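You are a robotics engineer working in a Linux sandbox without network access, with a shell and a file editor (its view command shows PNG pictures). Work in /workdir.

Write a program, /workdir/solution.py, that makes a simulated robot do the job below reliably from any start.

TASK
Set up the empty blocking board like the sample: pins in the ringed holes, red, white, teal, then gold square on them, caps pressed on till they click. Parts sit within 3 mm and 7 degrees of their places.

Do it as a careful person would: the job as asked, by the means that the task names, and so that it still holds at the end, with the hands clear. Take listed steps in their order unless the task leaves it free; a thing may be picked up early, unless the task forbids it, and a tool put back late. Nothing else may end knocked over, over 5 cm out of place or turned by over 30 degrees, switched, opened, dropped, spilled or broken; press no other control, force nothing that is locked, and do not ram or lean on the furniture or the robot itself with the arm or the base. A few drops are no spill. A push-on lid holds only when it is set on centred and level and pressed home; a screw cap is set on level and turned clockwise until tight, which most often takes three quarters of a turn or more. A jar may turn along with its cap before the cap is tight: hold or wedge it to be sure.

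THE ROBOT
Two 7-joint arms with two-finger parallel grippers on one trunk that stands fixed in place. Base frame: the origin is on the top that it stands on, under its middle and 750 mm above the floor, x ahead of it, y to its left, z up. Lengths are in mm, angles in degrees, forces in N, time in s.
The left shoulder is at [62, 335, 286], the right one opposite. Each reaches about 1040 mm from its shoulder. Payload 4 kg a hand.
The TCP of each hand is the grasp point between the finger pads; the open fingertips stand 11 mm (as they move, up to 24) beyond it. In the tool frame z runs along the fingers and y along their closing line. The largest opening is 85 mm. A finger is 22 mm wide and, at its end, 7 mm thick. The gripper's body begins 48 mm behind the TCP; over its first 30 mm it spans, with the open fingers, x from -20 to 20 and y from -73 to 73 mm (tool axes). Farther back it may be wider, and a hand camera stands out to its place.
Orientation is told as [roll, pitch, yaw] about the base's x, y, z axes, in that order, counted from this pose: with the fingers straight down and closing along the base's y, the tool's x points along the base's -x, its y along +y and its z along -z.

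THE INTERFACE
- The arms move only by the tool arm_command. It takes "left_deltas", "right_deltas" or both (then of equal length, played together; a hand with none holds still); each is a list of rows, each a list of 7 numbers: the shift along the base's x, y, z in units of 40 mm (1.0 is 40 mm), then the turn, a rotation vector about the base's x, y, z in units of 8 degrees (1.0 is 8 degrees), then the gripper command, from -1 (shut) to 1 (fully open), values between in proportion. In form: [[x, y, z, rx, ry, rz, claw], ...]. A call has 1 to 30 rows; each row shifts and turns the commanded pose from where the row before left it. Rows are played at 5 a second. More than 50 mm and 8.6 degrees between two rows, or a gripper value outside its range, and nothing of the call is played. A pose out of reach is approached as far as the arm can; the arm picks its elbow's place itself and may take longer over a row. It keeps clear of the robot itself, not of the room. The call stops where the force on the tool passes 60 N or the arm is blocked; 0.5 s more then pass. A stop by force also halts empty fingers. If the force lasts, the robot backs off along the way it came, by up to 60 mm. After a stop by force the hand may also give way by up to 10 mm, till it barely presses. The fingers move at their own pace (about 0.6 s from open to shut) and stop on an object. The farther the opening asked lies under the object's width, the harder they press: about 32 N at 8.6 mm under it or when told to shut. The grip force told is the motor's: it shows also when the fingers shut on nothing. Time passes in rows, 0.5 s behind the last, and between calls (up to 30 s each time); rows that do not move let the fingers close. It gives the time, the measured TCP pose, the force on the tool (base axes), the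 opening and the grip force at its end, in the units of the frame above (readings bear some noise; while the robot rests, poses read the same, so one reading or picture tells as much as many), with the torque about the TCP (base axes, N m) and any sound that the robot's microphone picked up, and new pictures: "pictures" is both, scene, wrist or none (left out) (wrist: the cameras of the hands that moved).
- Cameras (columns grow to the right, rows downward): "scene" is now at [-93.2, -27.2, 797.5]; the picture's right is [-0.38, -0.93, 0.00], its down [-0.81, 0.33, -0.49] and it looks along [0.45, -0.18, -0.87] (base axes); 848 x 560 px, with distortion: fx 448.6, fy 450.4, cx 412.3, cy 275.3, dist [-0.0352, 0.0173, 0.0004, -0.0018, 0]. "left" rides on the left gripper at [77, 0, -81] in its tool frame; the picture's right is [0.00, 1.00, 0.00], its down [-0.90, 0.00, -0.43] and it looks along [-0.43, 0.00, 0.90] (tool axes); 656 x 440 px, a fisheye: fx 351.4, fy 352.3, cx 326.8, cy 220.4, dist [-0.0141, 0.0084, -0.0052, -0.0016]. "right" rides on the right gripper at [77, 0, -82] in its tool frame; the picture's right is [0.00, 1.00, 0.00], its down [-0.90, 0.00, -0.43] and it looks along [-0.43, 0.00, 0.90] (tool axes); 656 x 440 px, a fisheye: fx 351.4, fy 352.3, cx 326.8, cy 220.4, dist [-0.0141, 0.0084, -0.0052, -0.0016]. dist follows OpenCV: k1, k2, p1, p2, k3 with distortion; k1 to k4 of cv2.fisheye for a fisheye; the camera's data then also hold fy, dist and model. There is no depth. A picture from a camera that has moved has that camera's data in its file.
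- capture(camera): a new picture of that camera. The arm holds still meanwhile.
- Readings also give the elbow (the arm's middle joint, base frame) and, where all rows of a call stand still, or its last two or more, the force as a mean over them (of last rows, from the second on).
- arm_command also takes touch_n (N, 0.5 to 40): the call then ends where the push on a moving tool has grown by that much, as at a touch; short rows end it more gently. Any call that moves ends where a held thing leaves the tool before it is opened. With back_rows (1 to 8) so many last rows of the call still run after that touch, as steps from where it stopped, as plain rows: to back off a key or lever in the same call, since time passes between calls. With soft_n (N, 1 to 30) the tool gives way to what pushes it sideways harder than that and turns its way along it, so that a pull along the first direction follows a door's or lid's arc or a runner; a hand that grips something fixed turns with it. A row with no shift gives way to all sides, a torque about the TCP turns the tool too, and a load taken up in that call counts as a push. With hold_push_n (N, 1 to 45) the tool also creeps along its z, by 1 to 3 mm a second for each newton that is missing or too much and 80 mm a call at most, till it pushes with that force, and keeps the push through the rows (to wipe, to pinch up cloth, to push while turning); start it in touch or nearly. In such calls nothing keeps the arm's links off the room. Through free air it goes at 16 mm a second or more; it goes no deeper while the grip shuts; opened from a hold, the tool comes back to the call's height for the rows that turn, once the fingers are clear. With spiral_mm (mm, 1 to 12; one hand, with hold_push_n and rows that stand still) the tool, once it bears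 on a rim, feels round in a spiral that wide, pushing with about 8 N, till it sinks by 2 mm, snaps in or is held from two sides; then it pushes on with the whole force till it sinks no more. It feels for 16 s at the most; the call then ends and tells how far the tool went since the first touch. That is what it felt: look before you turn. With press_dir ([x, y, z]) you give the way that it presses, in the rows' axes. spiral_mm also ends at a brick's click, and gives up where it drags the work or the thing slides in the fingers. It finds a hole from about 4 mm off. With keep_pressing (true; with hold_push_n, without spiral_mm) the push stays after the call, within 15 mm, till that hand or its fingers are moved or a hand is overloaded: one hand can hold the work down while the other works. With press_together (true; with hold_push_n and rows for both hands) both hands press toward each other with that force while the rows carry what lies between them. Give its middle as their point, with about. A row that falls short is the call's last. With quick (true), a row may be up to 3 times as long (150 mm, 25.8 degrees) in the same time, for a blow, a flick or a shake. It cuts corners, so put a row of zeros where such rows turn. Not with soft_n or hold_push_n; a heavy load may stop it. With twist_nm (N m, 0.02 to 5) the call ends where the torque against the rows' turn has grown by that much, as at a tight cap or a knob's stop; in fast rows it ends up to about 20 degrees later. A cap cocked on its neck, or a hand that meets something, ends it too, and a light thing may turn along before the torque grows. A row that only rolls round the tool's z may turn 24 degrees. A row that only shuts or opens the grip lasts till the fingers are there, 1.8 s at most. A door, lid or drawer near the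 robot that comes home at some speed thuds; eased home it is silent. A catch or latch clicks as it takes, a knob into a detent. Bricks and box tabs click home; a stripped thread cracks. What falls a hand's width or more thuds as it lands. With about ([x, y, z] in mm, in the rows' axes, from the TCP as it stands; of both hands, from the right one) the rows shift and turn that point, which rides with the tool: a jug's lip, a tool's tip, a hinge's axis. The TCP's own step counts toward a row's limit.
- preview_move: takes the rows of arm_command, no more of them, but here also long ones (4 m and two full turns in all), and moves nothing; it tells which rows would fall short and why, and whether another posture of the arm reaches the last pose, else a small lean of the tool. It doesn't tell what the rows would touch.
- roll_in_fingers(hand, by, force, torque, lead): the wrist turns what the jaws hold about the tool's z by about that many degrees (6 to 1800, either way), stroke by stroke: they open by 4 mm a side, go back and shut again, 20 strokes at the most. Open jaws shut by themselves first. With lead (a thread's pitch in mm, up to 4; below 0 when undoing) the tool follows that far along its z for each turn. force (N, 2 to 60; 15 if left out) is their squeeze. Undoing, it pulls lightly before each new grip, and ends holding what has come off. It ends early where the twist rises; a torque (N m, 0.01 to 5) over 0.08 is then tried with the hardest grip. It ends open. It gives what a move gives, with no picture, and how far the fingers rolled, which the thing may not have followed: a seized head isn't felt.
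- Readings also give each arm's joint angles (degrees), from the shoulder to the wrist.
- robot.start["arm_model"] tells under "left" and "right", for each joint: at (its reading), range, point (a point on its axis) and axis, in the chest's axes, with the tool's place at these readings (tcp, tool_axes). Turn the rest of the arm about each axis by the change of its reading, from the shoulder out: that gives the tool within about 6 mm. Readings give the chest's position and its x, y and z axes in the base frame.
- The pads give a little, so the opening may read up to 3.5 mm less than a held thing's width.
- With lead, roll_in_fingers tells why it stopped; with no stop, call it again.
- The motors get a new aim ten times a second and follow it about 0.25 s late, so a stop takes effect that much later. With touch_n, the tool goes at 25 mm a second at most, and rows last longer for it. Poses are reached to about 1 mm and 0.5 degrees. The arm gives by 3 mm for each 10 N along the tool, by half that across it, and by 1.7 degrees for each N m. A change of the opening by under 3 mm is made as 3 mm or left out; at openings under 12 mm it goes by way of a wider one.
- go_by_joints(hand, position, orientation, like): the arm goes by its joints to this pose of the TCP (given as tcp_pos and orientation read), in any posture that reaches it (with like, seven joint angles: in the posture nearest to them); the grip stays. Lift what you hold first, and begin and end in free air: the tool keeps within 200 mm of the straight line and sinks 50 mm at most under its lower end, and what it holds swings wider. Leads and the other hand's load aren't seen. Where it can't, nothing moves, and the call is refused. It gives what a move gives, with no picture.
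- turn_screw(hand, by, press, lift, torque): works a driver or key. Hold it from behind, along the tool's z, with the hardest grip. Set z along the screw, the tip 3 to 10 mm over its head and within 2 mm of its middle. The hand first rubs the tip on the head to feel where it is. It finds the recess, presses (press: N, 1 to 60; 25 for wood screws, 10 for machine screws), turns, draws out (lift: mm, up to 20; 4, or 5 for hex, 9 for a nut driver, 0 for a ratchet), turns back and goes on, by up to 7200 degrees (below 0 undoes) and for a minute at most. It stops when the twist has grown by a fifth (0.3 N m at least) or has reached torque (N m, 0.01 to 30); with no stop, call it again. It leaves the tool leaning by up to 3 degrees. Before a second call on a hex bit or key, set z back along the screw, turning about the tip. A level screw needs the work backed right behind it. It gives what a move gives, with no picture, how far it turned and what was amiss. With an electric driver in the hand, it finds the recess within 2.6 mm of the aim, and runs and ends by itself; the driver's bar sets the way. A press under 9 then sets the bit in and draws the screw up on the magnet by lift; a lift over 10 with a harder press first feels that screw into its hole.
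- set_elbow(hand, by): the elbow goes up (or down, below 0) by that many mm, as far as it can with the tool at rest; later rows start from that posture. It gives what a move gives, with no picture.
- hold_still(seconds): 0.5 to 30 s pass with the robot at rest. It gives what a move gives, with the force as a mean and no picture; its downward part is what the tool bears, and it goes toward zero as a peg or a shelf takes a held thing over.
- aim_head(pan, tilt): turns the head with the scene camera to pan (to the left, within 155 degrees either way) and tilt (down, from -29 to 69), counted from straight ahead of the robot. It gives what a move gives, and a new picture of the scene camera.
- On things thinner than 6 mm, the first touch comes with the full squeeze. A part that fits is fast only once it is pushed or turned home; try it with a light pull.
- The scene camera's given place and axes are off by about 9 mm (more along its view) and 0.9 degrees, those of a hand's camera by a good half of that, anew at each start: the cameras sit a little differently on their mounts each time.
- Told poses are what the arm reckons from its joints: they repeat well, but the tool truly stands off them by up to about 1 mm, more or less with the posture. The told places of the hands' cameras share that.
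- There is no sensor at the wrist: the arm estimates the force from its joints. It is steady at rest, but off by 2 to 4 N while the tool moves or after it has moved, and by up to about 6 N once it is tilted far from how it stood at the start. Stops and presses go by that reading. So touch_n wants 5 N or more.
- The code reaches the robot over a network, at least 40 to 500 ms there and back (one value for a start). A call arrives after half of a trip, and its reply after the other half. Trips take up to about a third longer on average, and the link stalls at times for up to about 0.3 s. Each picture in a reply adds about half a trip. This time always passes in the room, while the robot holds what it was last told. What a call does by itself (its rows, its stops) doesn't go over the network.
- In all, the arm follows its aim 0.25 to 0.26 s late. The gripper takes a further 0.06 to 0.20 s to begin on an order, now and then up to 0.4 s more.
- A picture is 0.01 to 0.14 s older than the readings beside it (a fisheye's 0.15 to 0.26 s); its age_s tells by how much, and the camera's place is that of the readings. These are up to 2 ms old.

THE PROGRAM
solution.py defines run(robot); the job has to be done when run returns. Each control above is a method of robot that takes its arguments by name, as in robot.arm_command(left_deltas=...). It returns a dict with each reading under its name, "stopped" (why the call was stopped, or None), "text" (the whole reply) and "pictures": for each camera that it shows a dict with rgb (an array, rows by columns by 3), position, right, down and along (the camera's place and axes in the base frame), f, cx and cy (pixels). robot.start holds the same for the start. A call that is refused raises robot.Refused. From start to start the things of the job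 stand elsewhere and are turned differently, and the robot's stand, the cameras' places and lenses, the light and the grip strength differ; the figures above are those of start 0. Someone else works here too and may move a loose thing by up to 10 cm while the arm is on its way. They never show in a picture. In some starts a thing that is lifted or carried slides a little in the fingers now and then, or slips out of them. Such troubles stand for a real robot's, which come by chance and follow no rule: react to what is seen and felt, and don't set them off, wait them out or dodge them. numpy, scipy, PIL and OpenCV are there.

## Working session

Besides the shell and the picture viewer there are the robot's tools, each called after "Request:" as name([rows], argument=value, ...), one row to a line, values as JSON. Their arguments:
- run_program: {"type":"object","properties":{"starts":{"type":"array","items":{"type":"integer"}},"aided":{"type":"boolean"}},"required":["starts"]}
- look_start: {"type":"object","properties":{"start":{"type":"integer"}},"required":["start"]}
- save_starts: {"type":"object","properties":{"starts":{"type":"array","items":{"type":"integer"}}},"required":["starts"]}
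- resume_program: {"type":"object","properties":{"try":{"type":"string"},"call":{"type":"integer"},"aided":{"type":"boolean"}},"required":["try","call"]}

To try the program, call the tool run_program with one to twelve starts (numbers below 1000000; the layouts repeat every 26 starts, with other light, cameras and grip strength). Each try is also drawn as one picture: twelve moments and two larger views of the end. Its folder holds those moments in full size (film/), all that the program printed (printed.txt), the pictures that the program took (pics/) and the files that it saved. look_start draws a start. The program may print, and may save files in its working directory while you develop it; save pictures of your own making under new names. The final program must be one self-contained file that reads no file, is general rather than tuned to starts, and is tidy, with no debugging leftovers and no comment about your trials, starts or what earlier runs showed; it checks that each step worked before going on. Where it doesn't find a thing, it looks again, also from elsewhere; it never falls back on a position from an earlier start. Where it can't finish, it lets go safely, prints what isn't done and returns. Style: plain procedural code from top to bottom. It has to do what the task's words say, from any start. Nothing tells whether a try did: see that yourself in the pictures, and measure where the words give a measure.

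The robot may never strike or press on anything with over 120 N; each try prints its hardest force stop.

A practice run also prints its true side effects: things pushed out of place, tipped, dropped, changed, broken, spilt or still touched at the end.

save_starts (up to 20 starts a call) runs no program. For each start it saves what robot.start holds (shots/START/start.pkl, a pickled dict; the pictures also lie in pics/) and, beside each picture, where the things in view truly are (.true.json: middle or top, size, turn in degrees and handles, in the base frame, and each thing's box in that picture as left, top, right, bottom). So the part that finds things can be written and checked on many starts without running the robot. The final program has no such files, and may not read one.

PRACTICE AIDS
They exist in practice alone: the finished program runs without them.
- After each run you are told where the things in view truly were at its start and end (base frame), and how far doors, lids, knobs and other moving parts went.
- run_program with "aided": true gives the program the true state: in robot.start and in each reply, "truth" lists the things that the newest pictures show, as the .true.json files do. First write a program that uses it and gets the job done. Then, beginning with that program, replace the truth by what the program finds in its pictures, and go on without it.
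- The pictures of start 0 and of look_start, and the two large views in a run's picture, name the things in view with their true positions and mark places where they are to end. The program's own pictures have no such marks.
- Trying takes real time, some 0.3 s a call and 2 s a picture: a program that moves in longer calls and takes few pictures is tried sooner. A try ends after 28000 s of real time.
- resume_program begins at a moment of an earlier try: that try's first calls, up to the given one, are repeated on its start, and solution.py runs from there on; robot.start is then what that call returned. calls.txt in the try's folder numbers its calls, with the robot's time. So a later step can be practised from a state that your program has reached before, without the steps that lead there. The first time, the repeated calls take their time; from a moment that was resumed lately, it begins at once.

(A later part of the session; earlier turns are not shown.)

```bash
cd /workdir; wc -l src/*; cat src/a_geom.py src/b_board.py src/c_rack.py
```

```text
  175 src/a_geom.py
  101 src/b_board.py
   82 src/c_rack.py
  100 src/d_square.py
   85 src/e_cap.py
  298 src/m_motion.py
  163 src/n_look.py
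   48 src/p_pins.py
  107 src/q_squares.py
  233 src/r_caps.py
   54 src/s_run.py
 1446 total
"""Set up the blocking board: four pins, four granny squares, four caps."""
import cv2
import numpy as np
from scipy import ndimage
from scipy.optimize import least_squares
from scipy.spatial.transform import Rotation

# Sizes of the parts, in mm.
BOARD_TOP, BOARD_HALF, PITCH, HOLE_R = 22.0, 55.0, 19.0, 3.2
GRID = np.array([(i, j) for i in range(-2, 3) for j in range(-2, 3)]) * PITCH
CORNERS = np.array([(1, 1), (-1, 1), (-1, -1), (1, -1)]) * PITCH

DOWN = np.diag([-1.0, 1.0, -1.0])
UP = np.array([0.0, 0.0, 1.0])
TABLE_GREY = np.array([55.0, 51.0, 49.0])
S = {}


# ---------------------------------------------------------------- geometry

def turn(vector):
    """Rotation matrix of a rotation vector in degrees."""
    return Rotation.from_rotvec(np.radians(vector)).as_matrix()


def turn_between(start, end):
    return np.degrees(Rotation.from_matrix(end @ start.T).as_rotvec())


def tool_axes(attitude):
    """Tool axes of (roll, pitch, yaw); a positive pitch raises the camera, a negative one lowers it."""
    return Rotation.from_euler('xyz', attitude, degrees=True).as_matrix() @ DOWN


def heading(yaw):
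    return np.array([np.cos(np.radians(yaw)), np.sin(np.radians(yaw)), 0.0])


def bearing(vector):
    return np.degrees(np.arctan2(vector[1], vector[0]))


def wrap(angle, period=360.0):
    return (angle + period / 2) % period - period / 2


def apart(a, b):
    return np.linalg.norm(np.asarray(a)[..., :2] - np.asarray(b)[..., :2], axis=-1)


def unit(vector):
    return vector / np.linalg.norm(vector, axis=-1, keepdims=True)


def placed(frame, local, up=0.0):
    """Base points of plane points in a level frame (x, y, z, yaw)."""
    local = np.asarray(local, float)
    return (np.asarray(frame[:3]) + local[..., :1] * heading(frame[3])
            + local[..., 1:2] * heading(frame[3] + 90) + up * UP)


def mesh(half_u, half_v, step):
    u, v = np.meshgrid(np.arange(-half_u, half_u + 1e-6, step), np.arange(-half_v, half_v + 1e-6, step))
    return np.stack([u, v], -1)


def circle(count):
    a = np.arange(count) * 2 * np.pi / count
    return np.stack([np.cos(a), np.sin(a)], -1)


# ----------------------------------------------------------------- cameras

def mounted(picture, fix):
    """The picture's camera, with the error of its mount (shift, turn) taken out."""
    axes = np.array([picture['right'], picture['down'], picture['along']], float)
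    u, _, vt = np.linalg.svd(axes)
    axes = u @ vt
    return dict(picture, eye=picture['position'] + fix[:3] @ axes, axes=turn(fix[3:]) @ axes, told=picture)


def project(cam, points):
    q = (points - cam['eye']) @ cam['axes'].T
    k = cam['dist']
    if cam['model'] == 'fisheye':
        r = np.hypot(q[..., 0], q[..., 1]) + 1e-9
        t = np.minimum(np.arctan2(r, q[..., 2]), 1.45)
        t2 = t * t
        s = t * (1 + t2 * (k[0] + t2 * (k[1] + t2 * (k[2] + t2 * k[3])))) / r
        x, y = q[..., 0] * s, q[..., 1] * s
    else:
        depth = np.maximum(q[..., 2], 1.0)
        a, b = q[..., 0] / depth, q[..., 1] / depth
        r2 = np.minimum(a * a + b * b, 2.0)
        s = 1 + r2 * (k[0] + r2 * (k[1] + r2 * k[4]))
        x = a * s + 2 * k[2] * a * b + k[3] * (r2 + 2 * a * a)
        y = b * s + k[2] * (r2 + 2 * b * b) + 2 * k[3] * a * b
    return np.stack([cam['f'] * x + cam['cx'], cam['fy'] * y + cam['cy']], -1)


def rays(cam, pixels):
    """Unit directions, in the base frame, of pixels."""
    pixels = np.asarray(pixels, float)
    matrix = np.array([[cam['f'], 0, cam['cx']], [0, cam['fy'], cam['cy']], [0, 0, 1.0]])
    undo = cv2.fisheye.undistortPoints if cam['model'] == 'fisheye' else cv2.undistortPoints
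    flat = undo(pixels.reshape(-1, 1, 2), matrix, np.asarray(cam['dist'], float)).reshape(-1, 2)
    return unit(np.c_[flat, np.ones(len(flat))] @ cam['axes']).reshape(pixels.shape[:-1] + (3,))


def on_level(cam, pixels, z):
    d = rays(cam, pixels)
    return cam['eye'] + d * ((z - cam['eye'][2]) / np.minimum(d[..., 2:], -1e-3))


def sample(image, pixels):
    """Image values at pixel positions; NaN outside the picture."""
    flat = pixels.reshape(-1, 2).astype(np.float32)
    count = len(flat)
    flat = np.vstack([flat, np.zeros((-count % 512, 2), np.float32)]).reshape(-1, 512, 2)
    values = cv2.remap(np.asarray(image, np.float32), flat, None, cv2.INTER_LINEAR,
                       borderMode=cv2.BORDER_CONSTANT, borderValue=(np.nan,) * 4)
    return values.reshape((-1,) + image.shape[2:])[:count].reshape(pixels.shape[:-1] + image.shape[2:])


def colours_at(cam, points):
    return sample(cam['rgb'], project(cam, points))


def hidden_by_hand(cam, pixels):
    """Whether the fingers may cover these pixels of the hand camera."""
    spread = 1.2 * pixels[..., 1] + 2 * cam['opening'] - 260
    return (pixels[..., 1] > 235) & (np.abs(pixels[..., 0] - cam['cx']) < spread + 25)


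def tone_curves(cam):
    """Curves for the three colours that give the table, as this picture shows it, one fixed grey."""
    pixels = project(cam, placed([430, -150, 0, 0], mesh(180, 250, 6)))
    rgb = sample(cam['rgb'], pixels)
    rgb = rgb[np.isfinite(rgb[..., 0]) & ((cam['model'] != 'fisheye') | (pixels[..., 1] < 235))]
    low, high = np.percentile(rgb.sum(1), [10, 40])
    table = rgb[(rgb.sum(1) >= low) & (rgb.sum(1) <= high)].mean(0)
    gains = TABLE_GREY / table * table[1] / TABLE_GREY[1]
    gamma = np.log(TABLE_GREY[1] / 255) / np.log(table[1] / 255)
    levels = np.stack([np.interp(np.arange(256), [0, 170, 255], [0, min(170 * gain, 240), 255]) for gain in gains], -1)
    return np.round(255 * (levels / 255) ** gamma).astype(np.uint8)[None]


def toned(picture, curves):
    return dict(picture, rgb=cv2.LUT(np.ascontiguousarray(picture['rgb'], np.uint8), curves))


def disc_mean(image, outer, inner=-1.0):
    n = int(np.ceil(outer))
    r = np.linalg.norm(mesh(n, n, 1), axis=-1)
    kernel = ((r <= outer) & (r > inner)).astype(np.float32)
    return cv2.filter2D(image, -1, kernel / kernel.sum())


def peaks(score, least, apart):
    """Rows and columns of the local maxima above a level, the highest first."""
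    top = (score >= ndimage.maximum_filter(score, apart)) & (score > least)
    rows, cols = np.nonzero(top)
    order = np.argsort(-score[rows, cols])
    return rows[order], cols[order]


def steepest(profiles, offsets):
    """Where along each profile (last axis) the value rises fastest, and how fast per mm."""
    slope = np.nan_to_num(np.gradient(profiles, offsets, axis=-1))
    slope = np.maximum(ndimage.gaussian_filter1d(slope, 1.0, axis=-1), 0)
    best = slope.max(-1)
    near = np.abs(np.arange(len(offsets)) - slope.argmax(-1)[..., None]) <= 5
    weight = np.maximum(slope - 0.5 * best[..., None], 0) * near + 1e-9
    whole = np.isfinite(profiles).all(-1)
    return (weight * offsets).sum(-1) / weight.sum(-1), best * whole


# --------------------------------------------------------------- the board

def is_wood(rgb):
    r, g, b = np.moveaxis(np.nan_to_num(rgb), -1, 0)
    return (r > 100) & (g > 0.55 * r) & (g < 1.03 * r) & ((b < 0.92 * g) | (g > 225)) & (b > 0.2 * r)


def grid_guesses(cam, near, reach):
    """Frames of the hole grids seen within reach of a place, with their counts of holes."""
    step = 0.8
    spots = placed([near[0], near[1], BOARD_TOP, 0], mesh(reach + 50, reach + 50, step))
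    red = np.nan_to_num(colours_at(cam, spots)[..., 0])
    around = cv2.GaussianBlur(red, (0, 0), 1.0)
    ring = np.full_like(red, 255)
    for du, dv in circle(8) * 7.6 / step:
        ring = np.minimum(ring, ndimage.shift(around, (round(dv), round(du)), order=0))
    score = (ring - disc_mean(red, 2.4 / step)) / (ring + 25)
    rows, cols = peaks(score, 0.14, 11)
    holes = spots[rows, cols, :2][:120] @ [1, 1j]
    lattice = GRID @ [1, 1j] / PITCH
    found = []
    gaps = holes[None] - holes[:, None]
    for i, j in zip(*np.nonzero((np.abs(np.abs(gaps) - PITCH) < 2.6) & (gaps.real > 0))):
        origin, pace = holes[i], gaps[i, j]
        for span in (2.6, 6.0):
            index = (holes - origin) / pace
            cell = np.round(index)
            good = (np.abs(index - cell) < 0.16) & (np.abs(cell) < span)
            origin, pace = np.linalg.lstsq(np.c_[np.ones(good.sum()), cell[good]], holes[good], rcond=None)[0]
            if abs(abs(pace) - PITCH) > 2.6:
                break
        else:
            offset = cell[good][None] - lattice[:, None]
            counts = (np.maximum(abs(offset.real), abs(offset.imag)) < 2.5).sum(1)
            for k in np.nonzero(counts >= max(counts.max(), 5))[0]:
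                centre = origin + pace * lattice[k]
                frame = np.array([centre.real, centre.imag, BOARD_TOP, np.degrees(np.angle(pace))])
                frame[:3] = cam['eye'] + (frame[:3] - cam['eye']) * PITCH / abs(pace)
                wood = is_wood(colours_at(cam, placed(frame, mesh(48, 48, 12)))).mean()
                found.append((counts[k] + 4 * wood, frame))
    found.sort(key=lambda item: -item[0])
    kept = []
    for count, frame in found:
        if all(np.linalg.norm(frame[:2] - other[:2]) > 90 for _, other in kept):
            kept.append((count, frame))
    return kept


def hole_centres(cam, frame, which):
    """Pixels of those holes of the grid whose round edge shows, and their indices."""
    spokes, radii = circle(24), np.arange(1.4, 5.2, 0.15)
    local = GRID[which, None, None] + spokes[:, None] * radii[:, None]
    profiles = sample(cam['rgb'][..., 0], project(cam, placed(frame, local)))
    radius, strength = steepest(profiles, radii)
    kept, centres = [], []
    for k, r, s, profile in zip(which, radius, strength, np.nan_to_num(profiles)):
        use = (s > 0.12 * profile[:, -1].max() + 3) & (profile[:, -1] > 0.55 * profile[:, -1].max())
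        design = np.c_[spokes, np.ones(len(spokes))]
        for slack in (0.8, 0.45, 0.3):
            if use.sum() < 18:
                break
            fit = np.linalg.lstsq(design[use], r[use], rcond=None)[0]
            use &= np.abs(design @ fit - r) < slack
        else:
            if use.sum() >= 18 and -1.1 < fit[2] - HOLE_R < 0.7:
                kept.append(k)
                centres.append(GRID[k] + fit[:2])
    return np.array(kept, int), project(cam, placed(frame, np.reshape(centres, (-1, 2))))


def fit_board(cam, frame, which=np.arange(25)):
    """The board's frame refined on its holes, with the holes used; None if too few agree."""
    for _ in range(3):
        kept, pixels = hole_centres(cam, frame, which)
        if len(kept) < 4:
            return None
        level = frame[2]
        fit = least_squares(lambda f: np.r_[(project(cam, placed(f, GRID[kept])) - pixels).ravel(),
                                            0.03 * (f[2] - level)], frame, loss='soft_l1', f_scale=0.5)
        frame = fit.x
    good = np.linalg.norm(fit.fun[:-1].reshape(-1, 2), axis=1) < 1.8
    if good.sum() < 4 or np.ptp(GRID[kept[good]], axis=0).min() == 0:
        return None
    return frame, kept[good], pixels[good]


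def solve_mount(views):
    """The error of the hand camera's mount, from views (picture, frame, holes, pixels) of the board.

    Each view may be off a little by itself, as the arm is. Also gives the board's frame and the worst view's offset."""
    def misfit(x):
        own = x[10:].reshape(-1, 6)
        out = [x[:3] / 8, x[3:6] / 0.6, [(x[8] - BOARD_TOP) / 0.5], (own / np.repeat([0.5, 0.1], 3)).ravel()]
        for (picture, frame, kept, pixels), extra in zip(views, own):
            board = np.r_[x[6:9], frame[3] + wrap(x[9] - frame[3], 90)]
            out.append((project(mounted(picture, x[:6] + extra), placed(board, GRID[kept])) - pixels).ravel() / 0.25)
        return np.concatenate(out)
    x = least_squares(misfit, np.r_[np.zeros(6), views[0][1], np.zeros(6 * len(views))]).x
    return x[:6], x[6:10], np.linalg.norm(x[10:].reshape(-1, 6)[:, :3], axis=1).max()


# ---------------------------------------------------------------- the rack

RACK_TOP, RACK_HALF = 20.0, np.array([90.0, 25.0])
SLOTS = np.array([(-67.5, 0), (-22.5, 0), (22.5, 0), (67.5, 0)])


def best_rectangle(mask, spots, half, yaws, band=8.0):
    """The frame whose rectangle the mask fills best and least spills out of, with that score."""
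    step = np.linalg.norm(spots[0, 1] - spots[0, 0])
    size = np.ceil((np.linalg.norm(half) + 1.5 * band) / step) * step
    plane = mesh(size, size, step)
    best = (-1.0, None)
    for yaw in yaws:
        beyond = (np.abs(plane @ np.array([heading(yaw)[:2], heading(yaw + 90)[:2]]).T) - half).max(-1)
        inside, outside = beyond < 0, (beyond > 0.25 * band) & (beyond < 1.25 * band)
        kernel = inside / inside.sum() - outside / outside.sum()
        score = cv2.filter2D(mask.astype(np.float32), -1, kernel.astype(np.float32), borderType=cv2.BORDER_CONSTANT)
        at = np.unravel_index(score.argmax(), score.shape)
        if score[at] > best[0]:
            best = (float(score[at]), np.r_[spots[at], yaw])
    return best


def fit_block(cam, frame, half):
    """The frame of a light block on the dark table, seen from above and refined on its outline; the share of that seen."""
    frame = np.array(frame, float)
    for reach, loss in ((12.0, 'soft_l1'), (6.0, 'soft_l1'), (2.5, 'cauchy')):
        offsets = np.linspace(-reach, reach, 41)
        edges = []
        for k in range(4):
            normal = np.round(circle(4)[k])
            depth, length = half[k % 2], half[1 - k % 2]
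            along = np.arange(-length + 4, length - 3, 3.0)[:, None] * [-normal[1], normal[0]]
            red = colours_at(cam, placed(frame, along[:, None] + normal * (depth - offsets)[:, None]))[..., 0]
            shift, strength = steepest(np.minimum(red, 200), offsets)
            points = placed(frame, along + normal * (depth - shift)[:, None])
            edges += [(point[0], point[1], k, depth) for point in points[strength > 10]]
        if len(edges) < 20:
            return frame, 0.0
        edges = np.array(edges)

        def misfit(x):
            a = np.radians(x[2] + 90 * edges[:, 2])
            out = (edges[:, 0] - x[0]) * np.cos(a) + (edges[:, 1] - x[1]) * np.sin(a) - edges[:, 3]
            return np.r_[out - x[3] - x[4] * edges[:, 3] / half[0], 2 * x[3:], 0.02 * (x[:2] - frame[:2])]
        fit = least_squares(misfit, [frame[0], frame[1], frame[3], 0.0, 0.0], loss=loss, f_scale=0.25 * reach)
        frame[[0, 1, 3]] = fit.x[:3]
    good = np.abs(fit.fun[:-4]) < 0.7
    return frame, min(good[edges[:, 2] == k].sum() * 3.0 / (2 * half[1 - k % 2] - 7) for k in range(4))


def rack_guess(cam, near, reach):
    spots = placed([near[0], near[1], RACK_TOP, 0], mesh(reach + 100, reach + 100, 2.5))
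    return best_rectangle(is_wood(colours_at(cam, spots)), spots, RACK_HALF, np.arange(0, 180, 4), 12.0)


# ---------------------------------------------------------------- the pins

PIN_R, PIN_LENGTH, PIN_IN_RACK, PIN_FOOT = 3.0, 64.0, 4.0, 6.0
PIN_TOP = PIN_FOOT + PIN_LENGTH


def edge_strength(cam, points, normals):
    """How much the colour changes across an outline at these points, up to 1."""
    change = colours_at(cam, points + 0.5 * normals) - colours_at(cam, points - 0.5 * normals)
    return np.tanh(np.nan_to_num(np.linalg.norm(change, axis=-1)) / 80)


def pin_foot(cam, foot, forward):
    """Where the foot of a hanging pin shows, at the height at which it is expected; None if it doesn't."""
    side = np.cross(UP, forward)
    shifts = placed(np.r_[0, 0, 0, bearing(forward)], mesh(8, 2.5, 0.125))[..., None, :]
    arc = np.array([heading(bearing(forward) + a) for a in np.linspace(-60, 60, 9)])
    flanks = np.repeat([side, -side], 6, axis=0)
    heights = np.tile(np.arange(1.0, 13.0, 2.0), 2)[:, None] * UP
    end = edge_strength(cam, foot + shifts + PIN_R * arc, arc).mean(-1)
    sides = edge_strength(cam, foot + shifts + PIN_R * flanks + heights, flanks).mean(-1)
    score = cv2.GaussianBlur(np.sqrt(end * sides), (0, 0), 1.5) - 0.02 * np.linalg.norm(shifts[..., 0, :], axis=-1)
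    at = np.unravel_index(score.argmax(), score.shape)
    return foot + shifts[at][0] if score[at] > 0.25 else None
```

```bash
cd /workdir; cat src/d_square.py src/e_cap.py src/m_motion.py
```

```text
# ------------------------------------------------------------- the squares

COLOURS = ('red', 'white', 'teal', 'gold')
SQUARE_HALF, SQUARE_THICK, STAND_TOP = 28.0, 6.0, 16.0
STITCH = 5.3    # height of the stitches' pattern over a square's underside


def square_pattern(local):
    """How much of the second yarn (ring and flower) lies at these points, and where the pattern counts."""
    a = np.abs(local)
    ring = np.linalg.norm(np.maximum(a - 10.5, 0), axis=-1) + np.minimum(a.max(-1) - 10.5, 0) - 3.3
    inside = np.minimum(np.abs(ring) - 2.4, np.linalg.norm(local, axis=-1) - 5.6)
    counts = (a.max(-1) < 25.5) & (np.linalg.norm(a - PITCH, axis=-1) > 5.5)
    return np.clip(0.5 - inside / 2.4, 0, 1), counts


def yarn_name(rgb):
    r, g, b = rgb + 1
    if r > 1.55 * g:
        return 'red'
    if min(g, b) > 1.2 * r:
        return 'teal'
    return 'gold' if b < 0.66 * g else 'white'


def square_guesses(cam, near, reach, z):
    """Frames of the squares' patterns at height z within reach of a place."""
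    step = 1.4
    spots = placed([near[0], near[1], z, 0], mesh(reach + 30, reach + 30, step))
    rgb = cv2.GaussianBlur(np.nan_to_num(colours_at(cam, spots)), (0, 0), 0.8)
    power = (rgb ** 2).sum(-1)
    plane = mesh(25 * step, 25 * step, step)
    yaws, scores = np.arange(0, 90, 6.0), []
    for yaw in yaws:
        pattern, counts = square_pattern(plane @ np.array([heading(yaw)[:2], heading(yaw + 90)[:2]]).T)
        mean = (counts / counts.sum()).astype(np.float32)
        wave = (pattern - pattern[counts].mean()) / pattern[counts].std() * mean
        spread = cv2.filter2D(power, -1, mean) - (cv2.filter2D(rgb, -1, mean) ** 2).sum(-1)
        scores.append((cv2.filter2D(rgb, -1, wave.astype(np.float32)) ** 2).sum(-1) / (spread + 300))
    scores = np.array(scores)
    rows, cols = peaks(scores.max(0), 0.25, 35)
    return [np.r_[spots[r, c], yaws[scores[:, r, c].argmax()]] for r, c in zip(rows[:8], cols[:8])]


def pattern_misfit(image, cam, points, cells, pattern):
    """What is left of the picture's colours at the points once yarns and shade are fitted, and the main yarn."""
    seen = sample(image, project(cam, points))
    known = np.isfinite(seen).all(-1)
    if known.mean() < 0.6:
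        return np.full(seen.size, seen.size ** -0.5), np.zeros(3)
    yarns = np.c_[np.ones(len(pattern)), pattern]
    tones = np.linalg.lstsq(yarns[known], seen[known], rcond=None)[0]
    model = yarns @ tones
    near = np.exp(-0.5 * (np.arange(-25, 26)[:, None] - np.arange(-25, 26)) ** 2 / 6.0 ** 2)
    sums = np.zeros((2, 51, 51))
    sums[:, cells[:, 0], cells[:, 1]] = np.nan_to_num([(seen * model).sum(-1), (model * model).sum(-1) * known])
    lit, plain = (near @ sums @ near)[:, cells[:, 0], cells[:, 1]]
    evened = seen * (plain / (lit + 1e-6))[:, None]
    tones = np.linalg.lstsq(yarns[known], evened[known], rcond=None)[0]
    rest = np.nan_to_num(evened - yarns @ tones)
    return rest.ravel() / np.sqrt((evened[known].var(0).sum() + 30) * known.sum()), tones[0]


def fit_pattern(cam, points_of, start, steps):
    """Fit a square's pose; points_of(x, local) places its pattern. Gives x, the fit's quality and the colour."""
    local = mesh(25, 25, 1.0).reshape(-1, 2)
    pattern, counts = square_pattern(local)
    local, pattern = local[counts], pattern[counts]
    cells = np.round(local + 25).astype(int)
    x = np.array(start, float)
    scale = cam['f'] / np.linalg.norm(points_of(x, local).mean(0) - cam['eye'])
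    for blur in (1.8, 0.9):
        image = cv2.GaussianBlur(cam['rgb'].astype(np.float32), (0, 0), blur * scale)
        for _ in range(12):
            def misfit(y):
                return pattern_misfit(image, cam, points_of(y, local), cells, pattern)[0]
            slopes = np.array([misfit(x + d) - misfit(x - d) for d in np.diag(steps)]).T / 2
            change = np.clip(np.linalg.lstsq(slopes, -misfit(x), rcond=1e-4)[0], -5, 5)
            x += change * steps
            if np.abs(change).max() < 0.05:
                break
    rest, yarn = pattern_misfit(image, cam, points_of(x, local), cells, pattern)
    return x, 1 - rest @ rest, yarn_name(yarn)


def fit_square(cam, frame, free_height=False):
    """A level square's frame (z at its pattern), the fit's quality and its colour."""
    if free_height:
        return fit_pattern(cam, placed, frame, np.array([0.3, 0.3, 0.6, 0.8]))
    x, quality, name = fit_pattern(cam, lambda y, local: placed(np.insert(y, 2, frame[2]), local),
                                   np.delete(frame, 2), np.array([0.3, 0.3, 0.8]))
    return np.insert(x, 2, frame[2]), quality, name


def tilted(x, local):
    """Base points of plane points in a frame (x, y, z, yaw) that is tipped forward by x[4]."""
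    axes = Rotation.from_euler('yz', [x[4], x[3]], degrees=True).as_matrix()
    return x[:3] + local @ axes[:, :2].T


# ---------------------------------------------------------------- the caps

CAP_R, CAP_HALF, CAP_SEATED = 7.0, 8.5, 69.5
CAP_RIMS = ((-8.5, 7.0), (5.0, 7.0), (8.5, 4.5))    # (place along the axis, radius), open end first


def pinkness(rgb):
    """Above zero where the colour is that of a cap."""
    r, g, b = np.moveaxis(np.asarray(rgb, np.float32), -1, 0)
    return np.minimum.reduce([(r - g) - 0.12 * r - 10, 1.5 * (b - g) - 0.06 * r - 6, 2 * (b - 0.47 * r)])


def cap_blobs(cam):
    """Middle pixel and area of each pink patch."""
    mask = (pinkness(cv2.GaussianBlur(cam['rgb'], (0, 0), 0.7)) > 0).astype(np.uint8)
    mask = cv2.morphologyEx(mask, cv2.MORPH_CLOSE, np.ones((3, 3), np.uint8))
    blobs = []
    for contour in cv2.findContours(mask, cv2.RETR_EXTERNAL, cv2.CHAIN_APPROX_NONE)[0]:
        m = cv2.moments(cv2.convexHull(contour))
        if m['m00'] >= 6:
            blobs.append((np.array([m['m10'], m['m01']]) / m['m00'], m['m00']))
    return blobs


def cap_points(centre, axis):
    side = unit(np.cross(axis, [0.36, 0.48, 0.8] if abs(axis[2]) < 0.6 else [1.0, 0, 0]))
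    ring = circle(40) @ np.array([side, np.cross(axis, side)])
    return np.vstack([centre + along * axis + radius * ring for along, radius in CAP_RIMS])


def cap_outline(cam, centre):
    """The convex outline, in pixels, of the cap that is seen about a place, gloss and shade included."""
    scale = cam['f'] / np.linalg.norm(centre - cam['eye'])
    plane = mesh(16, 16, 0.2)
    pixels = project(cam, centre) + plane * scale
    rgb = cv2.GaussianBlur(np.nan_to_num(sample(cam['rgb'], pixels)), (0, 0), 1.0)
    r, g, b = np.moveaxis(rgb, -1, 0) + 1
    distance = np.linalg.norm(plane, axis=-1)
    mask = (r > 1.12 * g + 16) & (b > 0.96 * g) & (b > 0.36 * r)
    mask &= r - g > 0.42 * ndimage.maximum_filter(r - g, 11)
    light = (g > 140) & (distance > 13)
    blueness = np.percentile((b / g)[light], 80) + 0.07 if light.sum() > 600 else 0.88
    mask |= (g > 140) & (b > max(blueness, 0.88) * g)
    mask = cv2.morphologyEx((mask & (distance < 13)).astype(np.uint8), cv2.MORPH_OPEN, np.ones((5, 5), np.uint8))
    count, labels = cv2.connectedComponents(mask)
    votes = np.bincount(labels[distance < 8], minlength=count + 1)[1:]
    if votes.max() < 600:
        return None
    return cv2.convexHull(pixels[labels == 1 + votes.argmax()].astype(np.float32))[:, 0]


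def fit_cap(cams, outlines, pose_of, starts):
    """Fits of a cap to its outlines, the best first; pose_of(x) gives its middle and axis. Each is x and a misfit in mm."""
    directions = circle(48)
    seen = [(outline @ directions.T).max(0) for outline in outlines]
    scales = [cam['f'] / np.linalg.norm(pose_of(starts[0])[0] - cam['eye']) for cam in cams]

    def misfit(x):
        points = cap_points(*pose_of(x[:-1]))
        return np.concatenate([((project(cam, points) @ directions.T).max(0) - extent) / scale + x[-1]
                               for cam, extent, scale in zip(cams, seen, scales)] + [1.5 * x[-1:]])
    fits = [least_squares(misfit, np.r_[start, 0.0], max_nfev=20) for start in starts]
    return sorted([(fit.x, np.sqrt(np.mean(fit.fun ** 2))) for fit in fits], key=lambda fit: fit[1])


def crossing(cams, pixels):
    """The point nearest to the lines of sight through these pixels."""
    across = [np.eye(3) - np.outer(*[rays(cam, pixel)] * 2) for cam, pixel in zip(cams, pixels)]
    return np.linalg.solve(sum(across), sum(a @ cam['eye'] for a, cam in zip(across, cams)))


def measure_cap(cams, near):
    """The middle of a lying cap and the way its closed end points; None if the pictures don't show one there."""
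    outlines = [cap_outline(cam, near) for cam in cams]
    if any(outline is None for outline in outlines):
        return None
    z = min((CAP_R, RACK_TOP + CAP_R), key=lambda level: abs(level - near[2]))
    z = z if abs(z - near[2]) < 5 else near[2]
    fits = fit_cap(cams, outlines, lambda x: (np.r_[x[:2], z], heading(x[2])),
                   [np.r_[near[:2], yaw] for yaw in range(0, 360, 60)])
    x, misfit = fits[0]
    print('cap', near, x, [round(float(f[1]), 2) for f in fits])
    return (np.r_[x[:2], z], x[2]) if misfit < 0.9 else None


# ------------------------------------------------------------------ motion

SHOULDER = np.array([62.0, -335.0, 286.0])
UPPER_ARM, FOREARM, WRIST = 421.0, 314.0, 310.0
SWIVELS = np.radians(np.arange(-50, 51, 10.0))[:, None]
EYE, SIGHT = np.array([77.0, 0.0, -82.0]), np.array([-0.43, 0.0, 0.9])
HOME = np.array([460.0, -230.0, 280.0]), np.array([0.0, 0.0, 180.0])
TALLEST, SAG = 80.0, 55.0
HANG = {None: 25.0, 'pin': 68.0, 'square': 32.0, 'cap': 28.0}    # how far hand and load reach under the TCP
HELD_WIDTHS = {'pin': (3.5, 9.0), 'square': (50.0, 62.0), 'cap': (11.0, 19.0)}


class Missed(Exception):
    """A step did not come out as it should."""


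class Stuck(Missed):
    """The arm can't get there from its present posture."""


def stance(yaw, pitch=0.0, roll=0.0):
    """An attitude, with its yaw inside the span that the wrist turns through."""
    return np.array([roll, pitch, (yaw - 10.0) % 360 + 10.0])


def azimuth(place):
    return bearing(place[:2] - SHOULDER[:2])


def within_reach(place, attitude):
    return 262 < np.linalg.norm(place - WRIST * tool_axes(attitude)[:, 2] - SHOULDER) < 724


def twist(start, end, axis):
    return np.degrees(np.arctan2((np.cross(start, end) * axis).sum(-1), (start * end).sum(-1)))


def posture(place, attitude):
    """The easiest elbow-up posture for a pose: its strain (1 with the wrist at its ends), joint angles and elbow."""
    axes = tool_axes(attitude)
    span = place - WRIST * axes[:, 2] - SHOULDER
    length, way = np.linalg.norm(span), unit(span)
    along = min((UPPER_ARM ** 2 - FOREARM ** 2 + length ** 2) / (2 * length), UPPER_ARM - 1)
    side = unit(np.cross(UP, way))
    out = np.cos(SWIVELS) * np.cross(way, side) + np.sin(SWIVELS) * side
    elbows = along * way + np.sqrt(UPPER_ARM ** 2 - along ** 2) * out
    upper, fore = unit(elbows), unit(span - elbows)
    second, fourth, sixth = unit(np.cross(UP, upper)), unit(np.cross(upper, fore)), unit(np.cross(fore, axes[:, 2]))
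    second *= np.sign(second @ side + 1e-9)[:, None]
    joints = np.stack([twist(heading(90), second, UP), twist(UP, upper, second), twist(second, fourth, -upper),
                       twist(upper, fore, fourth), twist(fourth, sixth, -fore), twist(fore, axes[:, 2], sixth),
                       twist(sixth, -axes[:, 1], -axes[:, 2])], -1)
    strains = (np.abs(joints[:, 4:]) / [175, 117, 175]).max(-1)
    best = np.argmin(strains ** 6 + 0.5 * SWIVELS[:, 0] ** 2)
    return strains[best], joints[best], SHOULDER + elbows[best]


def strain(place, attitude):
    return posture(place, attitude)[0] if within_reach(place, attitude) else np.inf


def heard(reply):
    """Keep a reply's readings."""
    roll, pitch, yaw = reply['right_orientation']
    before = S['attitude'][2]
    S['at'] = np.array(reply['right_tcp_pos'], float)
    S['attitude'] = np.array([roll, pitch, before + wrap(yaw - before)])
    S['axes'] = tool_axes(S['attitude'])
    S['force'] = np.array(reply['right_force'], float)
    S['elbow'] = np.array(reply['right_elbow'], float)
    S['width'] = reply['right_gripper_width']
    S['sounds'] += reply.get('heard') or ''
    return reply


def forget_aim():
    S['aim'] = (S['at'], S['attitude'])


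def rows_between(start, end, claw, pace, spin):
    shift, change = end[0] - start[0], end[1] - start[1]
    span = np.hypot(change[1], abs(change[0]) + abs(change[2]))
    count = int(max(np.ceil(np.linalg.norm(shift) / pace), np.ceil(span / spin)))
    axes = [tool_axes(start[1] + change * k / max(count, 1)) for k in range(count + 1)]
    return [[*map(float, shift / count / 40), *map(float, turn_between(a, b) / 8), claw]
            for a, b in zip(axes, axes[1:])]


def rows_through(poses, pace, spin):
    return [row for a, b in zip(poses, poses[1:]) for row in rows_between(a, b, S['claw'], pace, spin)]


def still(count):
    return [[0.0] * 6 + [S['claw']]] * count


def play(rows, **options):
    """Play rows on the working arm, under half a turn in each call; gives why it stopped, or None."""
    for first in range(0, len(rows), 21):
        reply = heard(S['robot'].arm_command(right_deltas=rows[first:first + 21], **options))
        if reply['stopped']:
            forget_aim()
            if S['held']:
                check_held()
            return reply['stopped']
    return None


def still_held():
    """Whether the jaws still hold what they took."""
    if S['held'] and not HELD_WIDTHS[S['held']][0] < S['width'] < HELD_WIDTHS[S['held']][1]:
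        S.update(held=None, lost=S['at'])
    return S['held'] is not None


def check_held():
    thing = S['held']
    if not still_held():
        raise Missed(f'the {thing} is not in the hand')


def arrived(place, attitude):
    return np.linalg.norm(S['at'] - place) < 6 and np.abs(S['attitude'] - attitude).max() < 3


def path(poses, pace=40.0, rest=0):
    """Go through poses (place, attitude), pace mm a row at most, then rest for some rows."""
    place, attitude = poses[-1]
    for stops in (poses, poses[-1:]):
        if play(rows_through([S['aim']] + stops, pace, 8.2) + still(rest)):
            raise Missed('the arm was stopped on its way')
        if arrived(place, attitude):
            settled = 0.4 * (rest >= 2)
            S['aim'] = (place + settled * (S['at'] - place), attitude + settled * (S['attitude'] - attitude))
            return
        forget_aim()
        if np.linalg.norm(S['at'] - place) > 30 or np.linalg.norm(S['force']) > 9:
            break
    raise Stuck('the arm fell short')


def move(place, attitude=None, **options):
    path([(np.array(place, float), S['aim'][1] if attitude is None else attitude)], **options)


def feel(place, force, pace):
    """Go straight toward a place; True if the tool met something on the way."""
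    start, attitude = S['aim']
    end = S['aim'] = (np.array(place, float), attitude)
    stopped = play(rows_through([(start, attitude), end], pace, 8.2), touch_n=force)
    if stopped and 'as much as was asked' in stopped:
        way = unit(end[0] - start)
        S['aim'] = (start + way * ((S['at'] - start) @ way), attitude)
    return stopped is not None


def thread(mouth, attitude, sink, step):
    """Lower the held thing until its point is sink mm into a mouth, lifting it and trying beside that after a miss."""
    offsets = list(np.vstack([np.zeros((1, 2)), step * circle(6), 2 * step * circle(12)]))
    stops = []
    for _ in range(len(offsets)):
        offset = offsets.pop(0)
        place, _ = holding_at(mouth + np.r_[offset, 0], attitude, S['point'])
        move(place + 13 * UP, attitude, pace=20, rest=3)
        S['sounds'] = ''
        met = feel(place - sink * UP, 6, 2.0)
        stop = S['at'][2] - place[2]
        print('thread', offset, met, stop, S['sounds'])
        if not met or 'snap' in S['sounds'] or stop < max([0] + [height for height, _ in stops]) - 0.7 * sink:
            return
        stops.append((stop, offset))
        offsets[:0] = [spot for height, spot in stops if height < stop - 0.7 * sink][:1]
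        move(np.r_[S['aim'][0][:2], place[2] + 13], pace=10)
    raise Missed(f"the {S['held']} did not go into its place")


def clear_height():
    """The TCP's height at which the hand and its load pass over everything."""
    return TALLEST + 10 + HANG[S['held']]


def rise(more=0.0):
    place = S['aim'][0]
    if place[2] < clear_height() + more - 1:
        move([place[0], place[1], clear_height() + more], pace=20)


def route(start, end):
    """Poses that lead up, across and down to a pose, as low as the arm's reach allows."""
    for extra in (0, 40, 80, 140, 0):
        a, b = [(np.r_[place[:2], max(place[2], clear_height() + extra)], attitude) for place, attitude in (start, end)]
        if all(within_reach(a[0] + t * (b[0] - a[0]), a[1] + t * (b[1] - a[1])) for t in np.linspace(0, 1, 15)):
            break
    return [a, b, end]


def rehearse(poses):
    """What the arm would fall short of on a way through these poses; empty if nothing."""
    pace, spin = 60.0, 12.0
    while len(rows_through([S['aim']] + poses, pace, spin)) > 30:
        pace, spin = 1.2 * pace, 1.2 * spin
    text = S['robot'].preview_move(right_deltas=rows_through([S['aim']] + poses, pace, spin) or still(1))['text']
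    return text if 'would fall short' in text else ''


def swing(place, attitude):
    """Go by the joints into the easiest posture for a pose; False if the arm finds no way."""
    try:
        reply = heard(S['robot'].go_by_joints(hand='right', position=place.tolist(), orientation=wrap(attitude).tolist(),
                                              like=posture(place, attitude)[1].tolist()))
    except S['robot'].Refused as why:
        print('refused', place, attitude, why)
        return False
    S['attitude'][2] = attitude[2] + wrap(S['attitude'][2] - attitude[2])
    forget_aim()
    if S['held']:
        check_held()
    if reply['stopped']:
        raise Missed('the arm was stopped on its way')
    return True


def travel(place, attitude, rest=3):
    """Go to a pose over the top of everything: in a line where that keeps the elbow up, else by the joints."""
    poses = route(S['aim'], (place, attitude))
    sagged = np.linalg.norm(S['elbow'] - posture(*S['aim'])[2]) > 110
    try:
        if sagged or abs(attitude[2] - S['aim'][1][2]) > 70 or rehearse(poses):
            rise(SAG)
            poses, above = [(place, attitude)], (np.r_[place[:2], max(place[2], clear_height() + SAG)], attitude)
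            if not (swing(*above) or swing(*HOME) and swing(*above)):
                raise Stuck('the arm found no way')
        path(poses, rest=rest)
    except Missed:
        S['failed'].append((place, attitude))
        raise


def alike(a, b):
    return apart(a[0], b[0]) < 8 and np.abs(a[1] - b[1]).max() < 7


def best_plan(plans):
    """The poses of the cheapest of some plans (cost, poses) that the arm can take with ease and that has not failed."""
    rated = []
    for cost, poses in plans:
        strains = np.array([strain(*pose) for pose in poses])
        if strains.max() < 0.97:
            failures = sum(alike(pose, other) for pose in poses for other in S['failed'])
            rated.append((cost + 4 * (strains ** 6).sum() + 4 * failures, poses))
    for _, poses in sorted(rated, key=lambda plan: plan[0])[:14]:
        trouble = rehearse(route(S['aim'], poses[0]))
        if not trouble or 'another posture of the arm reaches' in trouble:
            return poses
    raise Stuck('no way was found to reach the place')


def close_in(pose, what):
    """Lower the open fingers round a thing."""
    feel(pose[0], 8, 6)
    if np.linalg.norm(S['at'] - pose[0]) > 2.5 or np.abs(S['attitude'] - pose[1]).max() > 2:
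        S['failed'].append(pose)
        raise Missed(f'the fingers did not get round the {what}')


def set_opening(opening):
    """The opening that the fingers take along with the next rows."""
    S['claw'] = float(np.clip(opening / 42.5 - 1, -1, 1))


def grip(opening):
    set_opening(opening)
    play(still(1))


def tip_reach(opening):
    """How far the fingertips stand beyond the TCP."""
    return np.sqrt(57.5 ** 2 - (opening / 2 - 5.7) ** 2) - 33.0


def hold_point(attitude, width, opening, depth):
    """Where in the tool's frame a thing's middle lies if the fingertips reach depth mm below it."""
    up = tool_axes(attitude)[2]
    point = np.array([-11 * np.clip(up[0] / 0.707, -1, 1), 0, tip_reach(width)])
    lowest = tip_reach(width) * up[2] - 11 * abs(up[0]) - (opening / 2 + 7) * abs(up[1])
    way = up * [1, 0, 1]
    return point + way * (lowest + depth - point @ up) / (way @ up)


def holding_at(middle, attitude, point):
    """The pose that has a point of the tool's frame at a place."""
    return np.asarray(middle[:3], float) - tool_axes(attitude) @ point, attitude


def raised(pose, by):
    return pose[0] + by * UP, pose[1]
```

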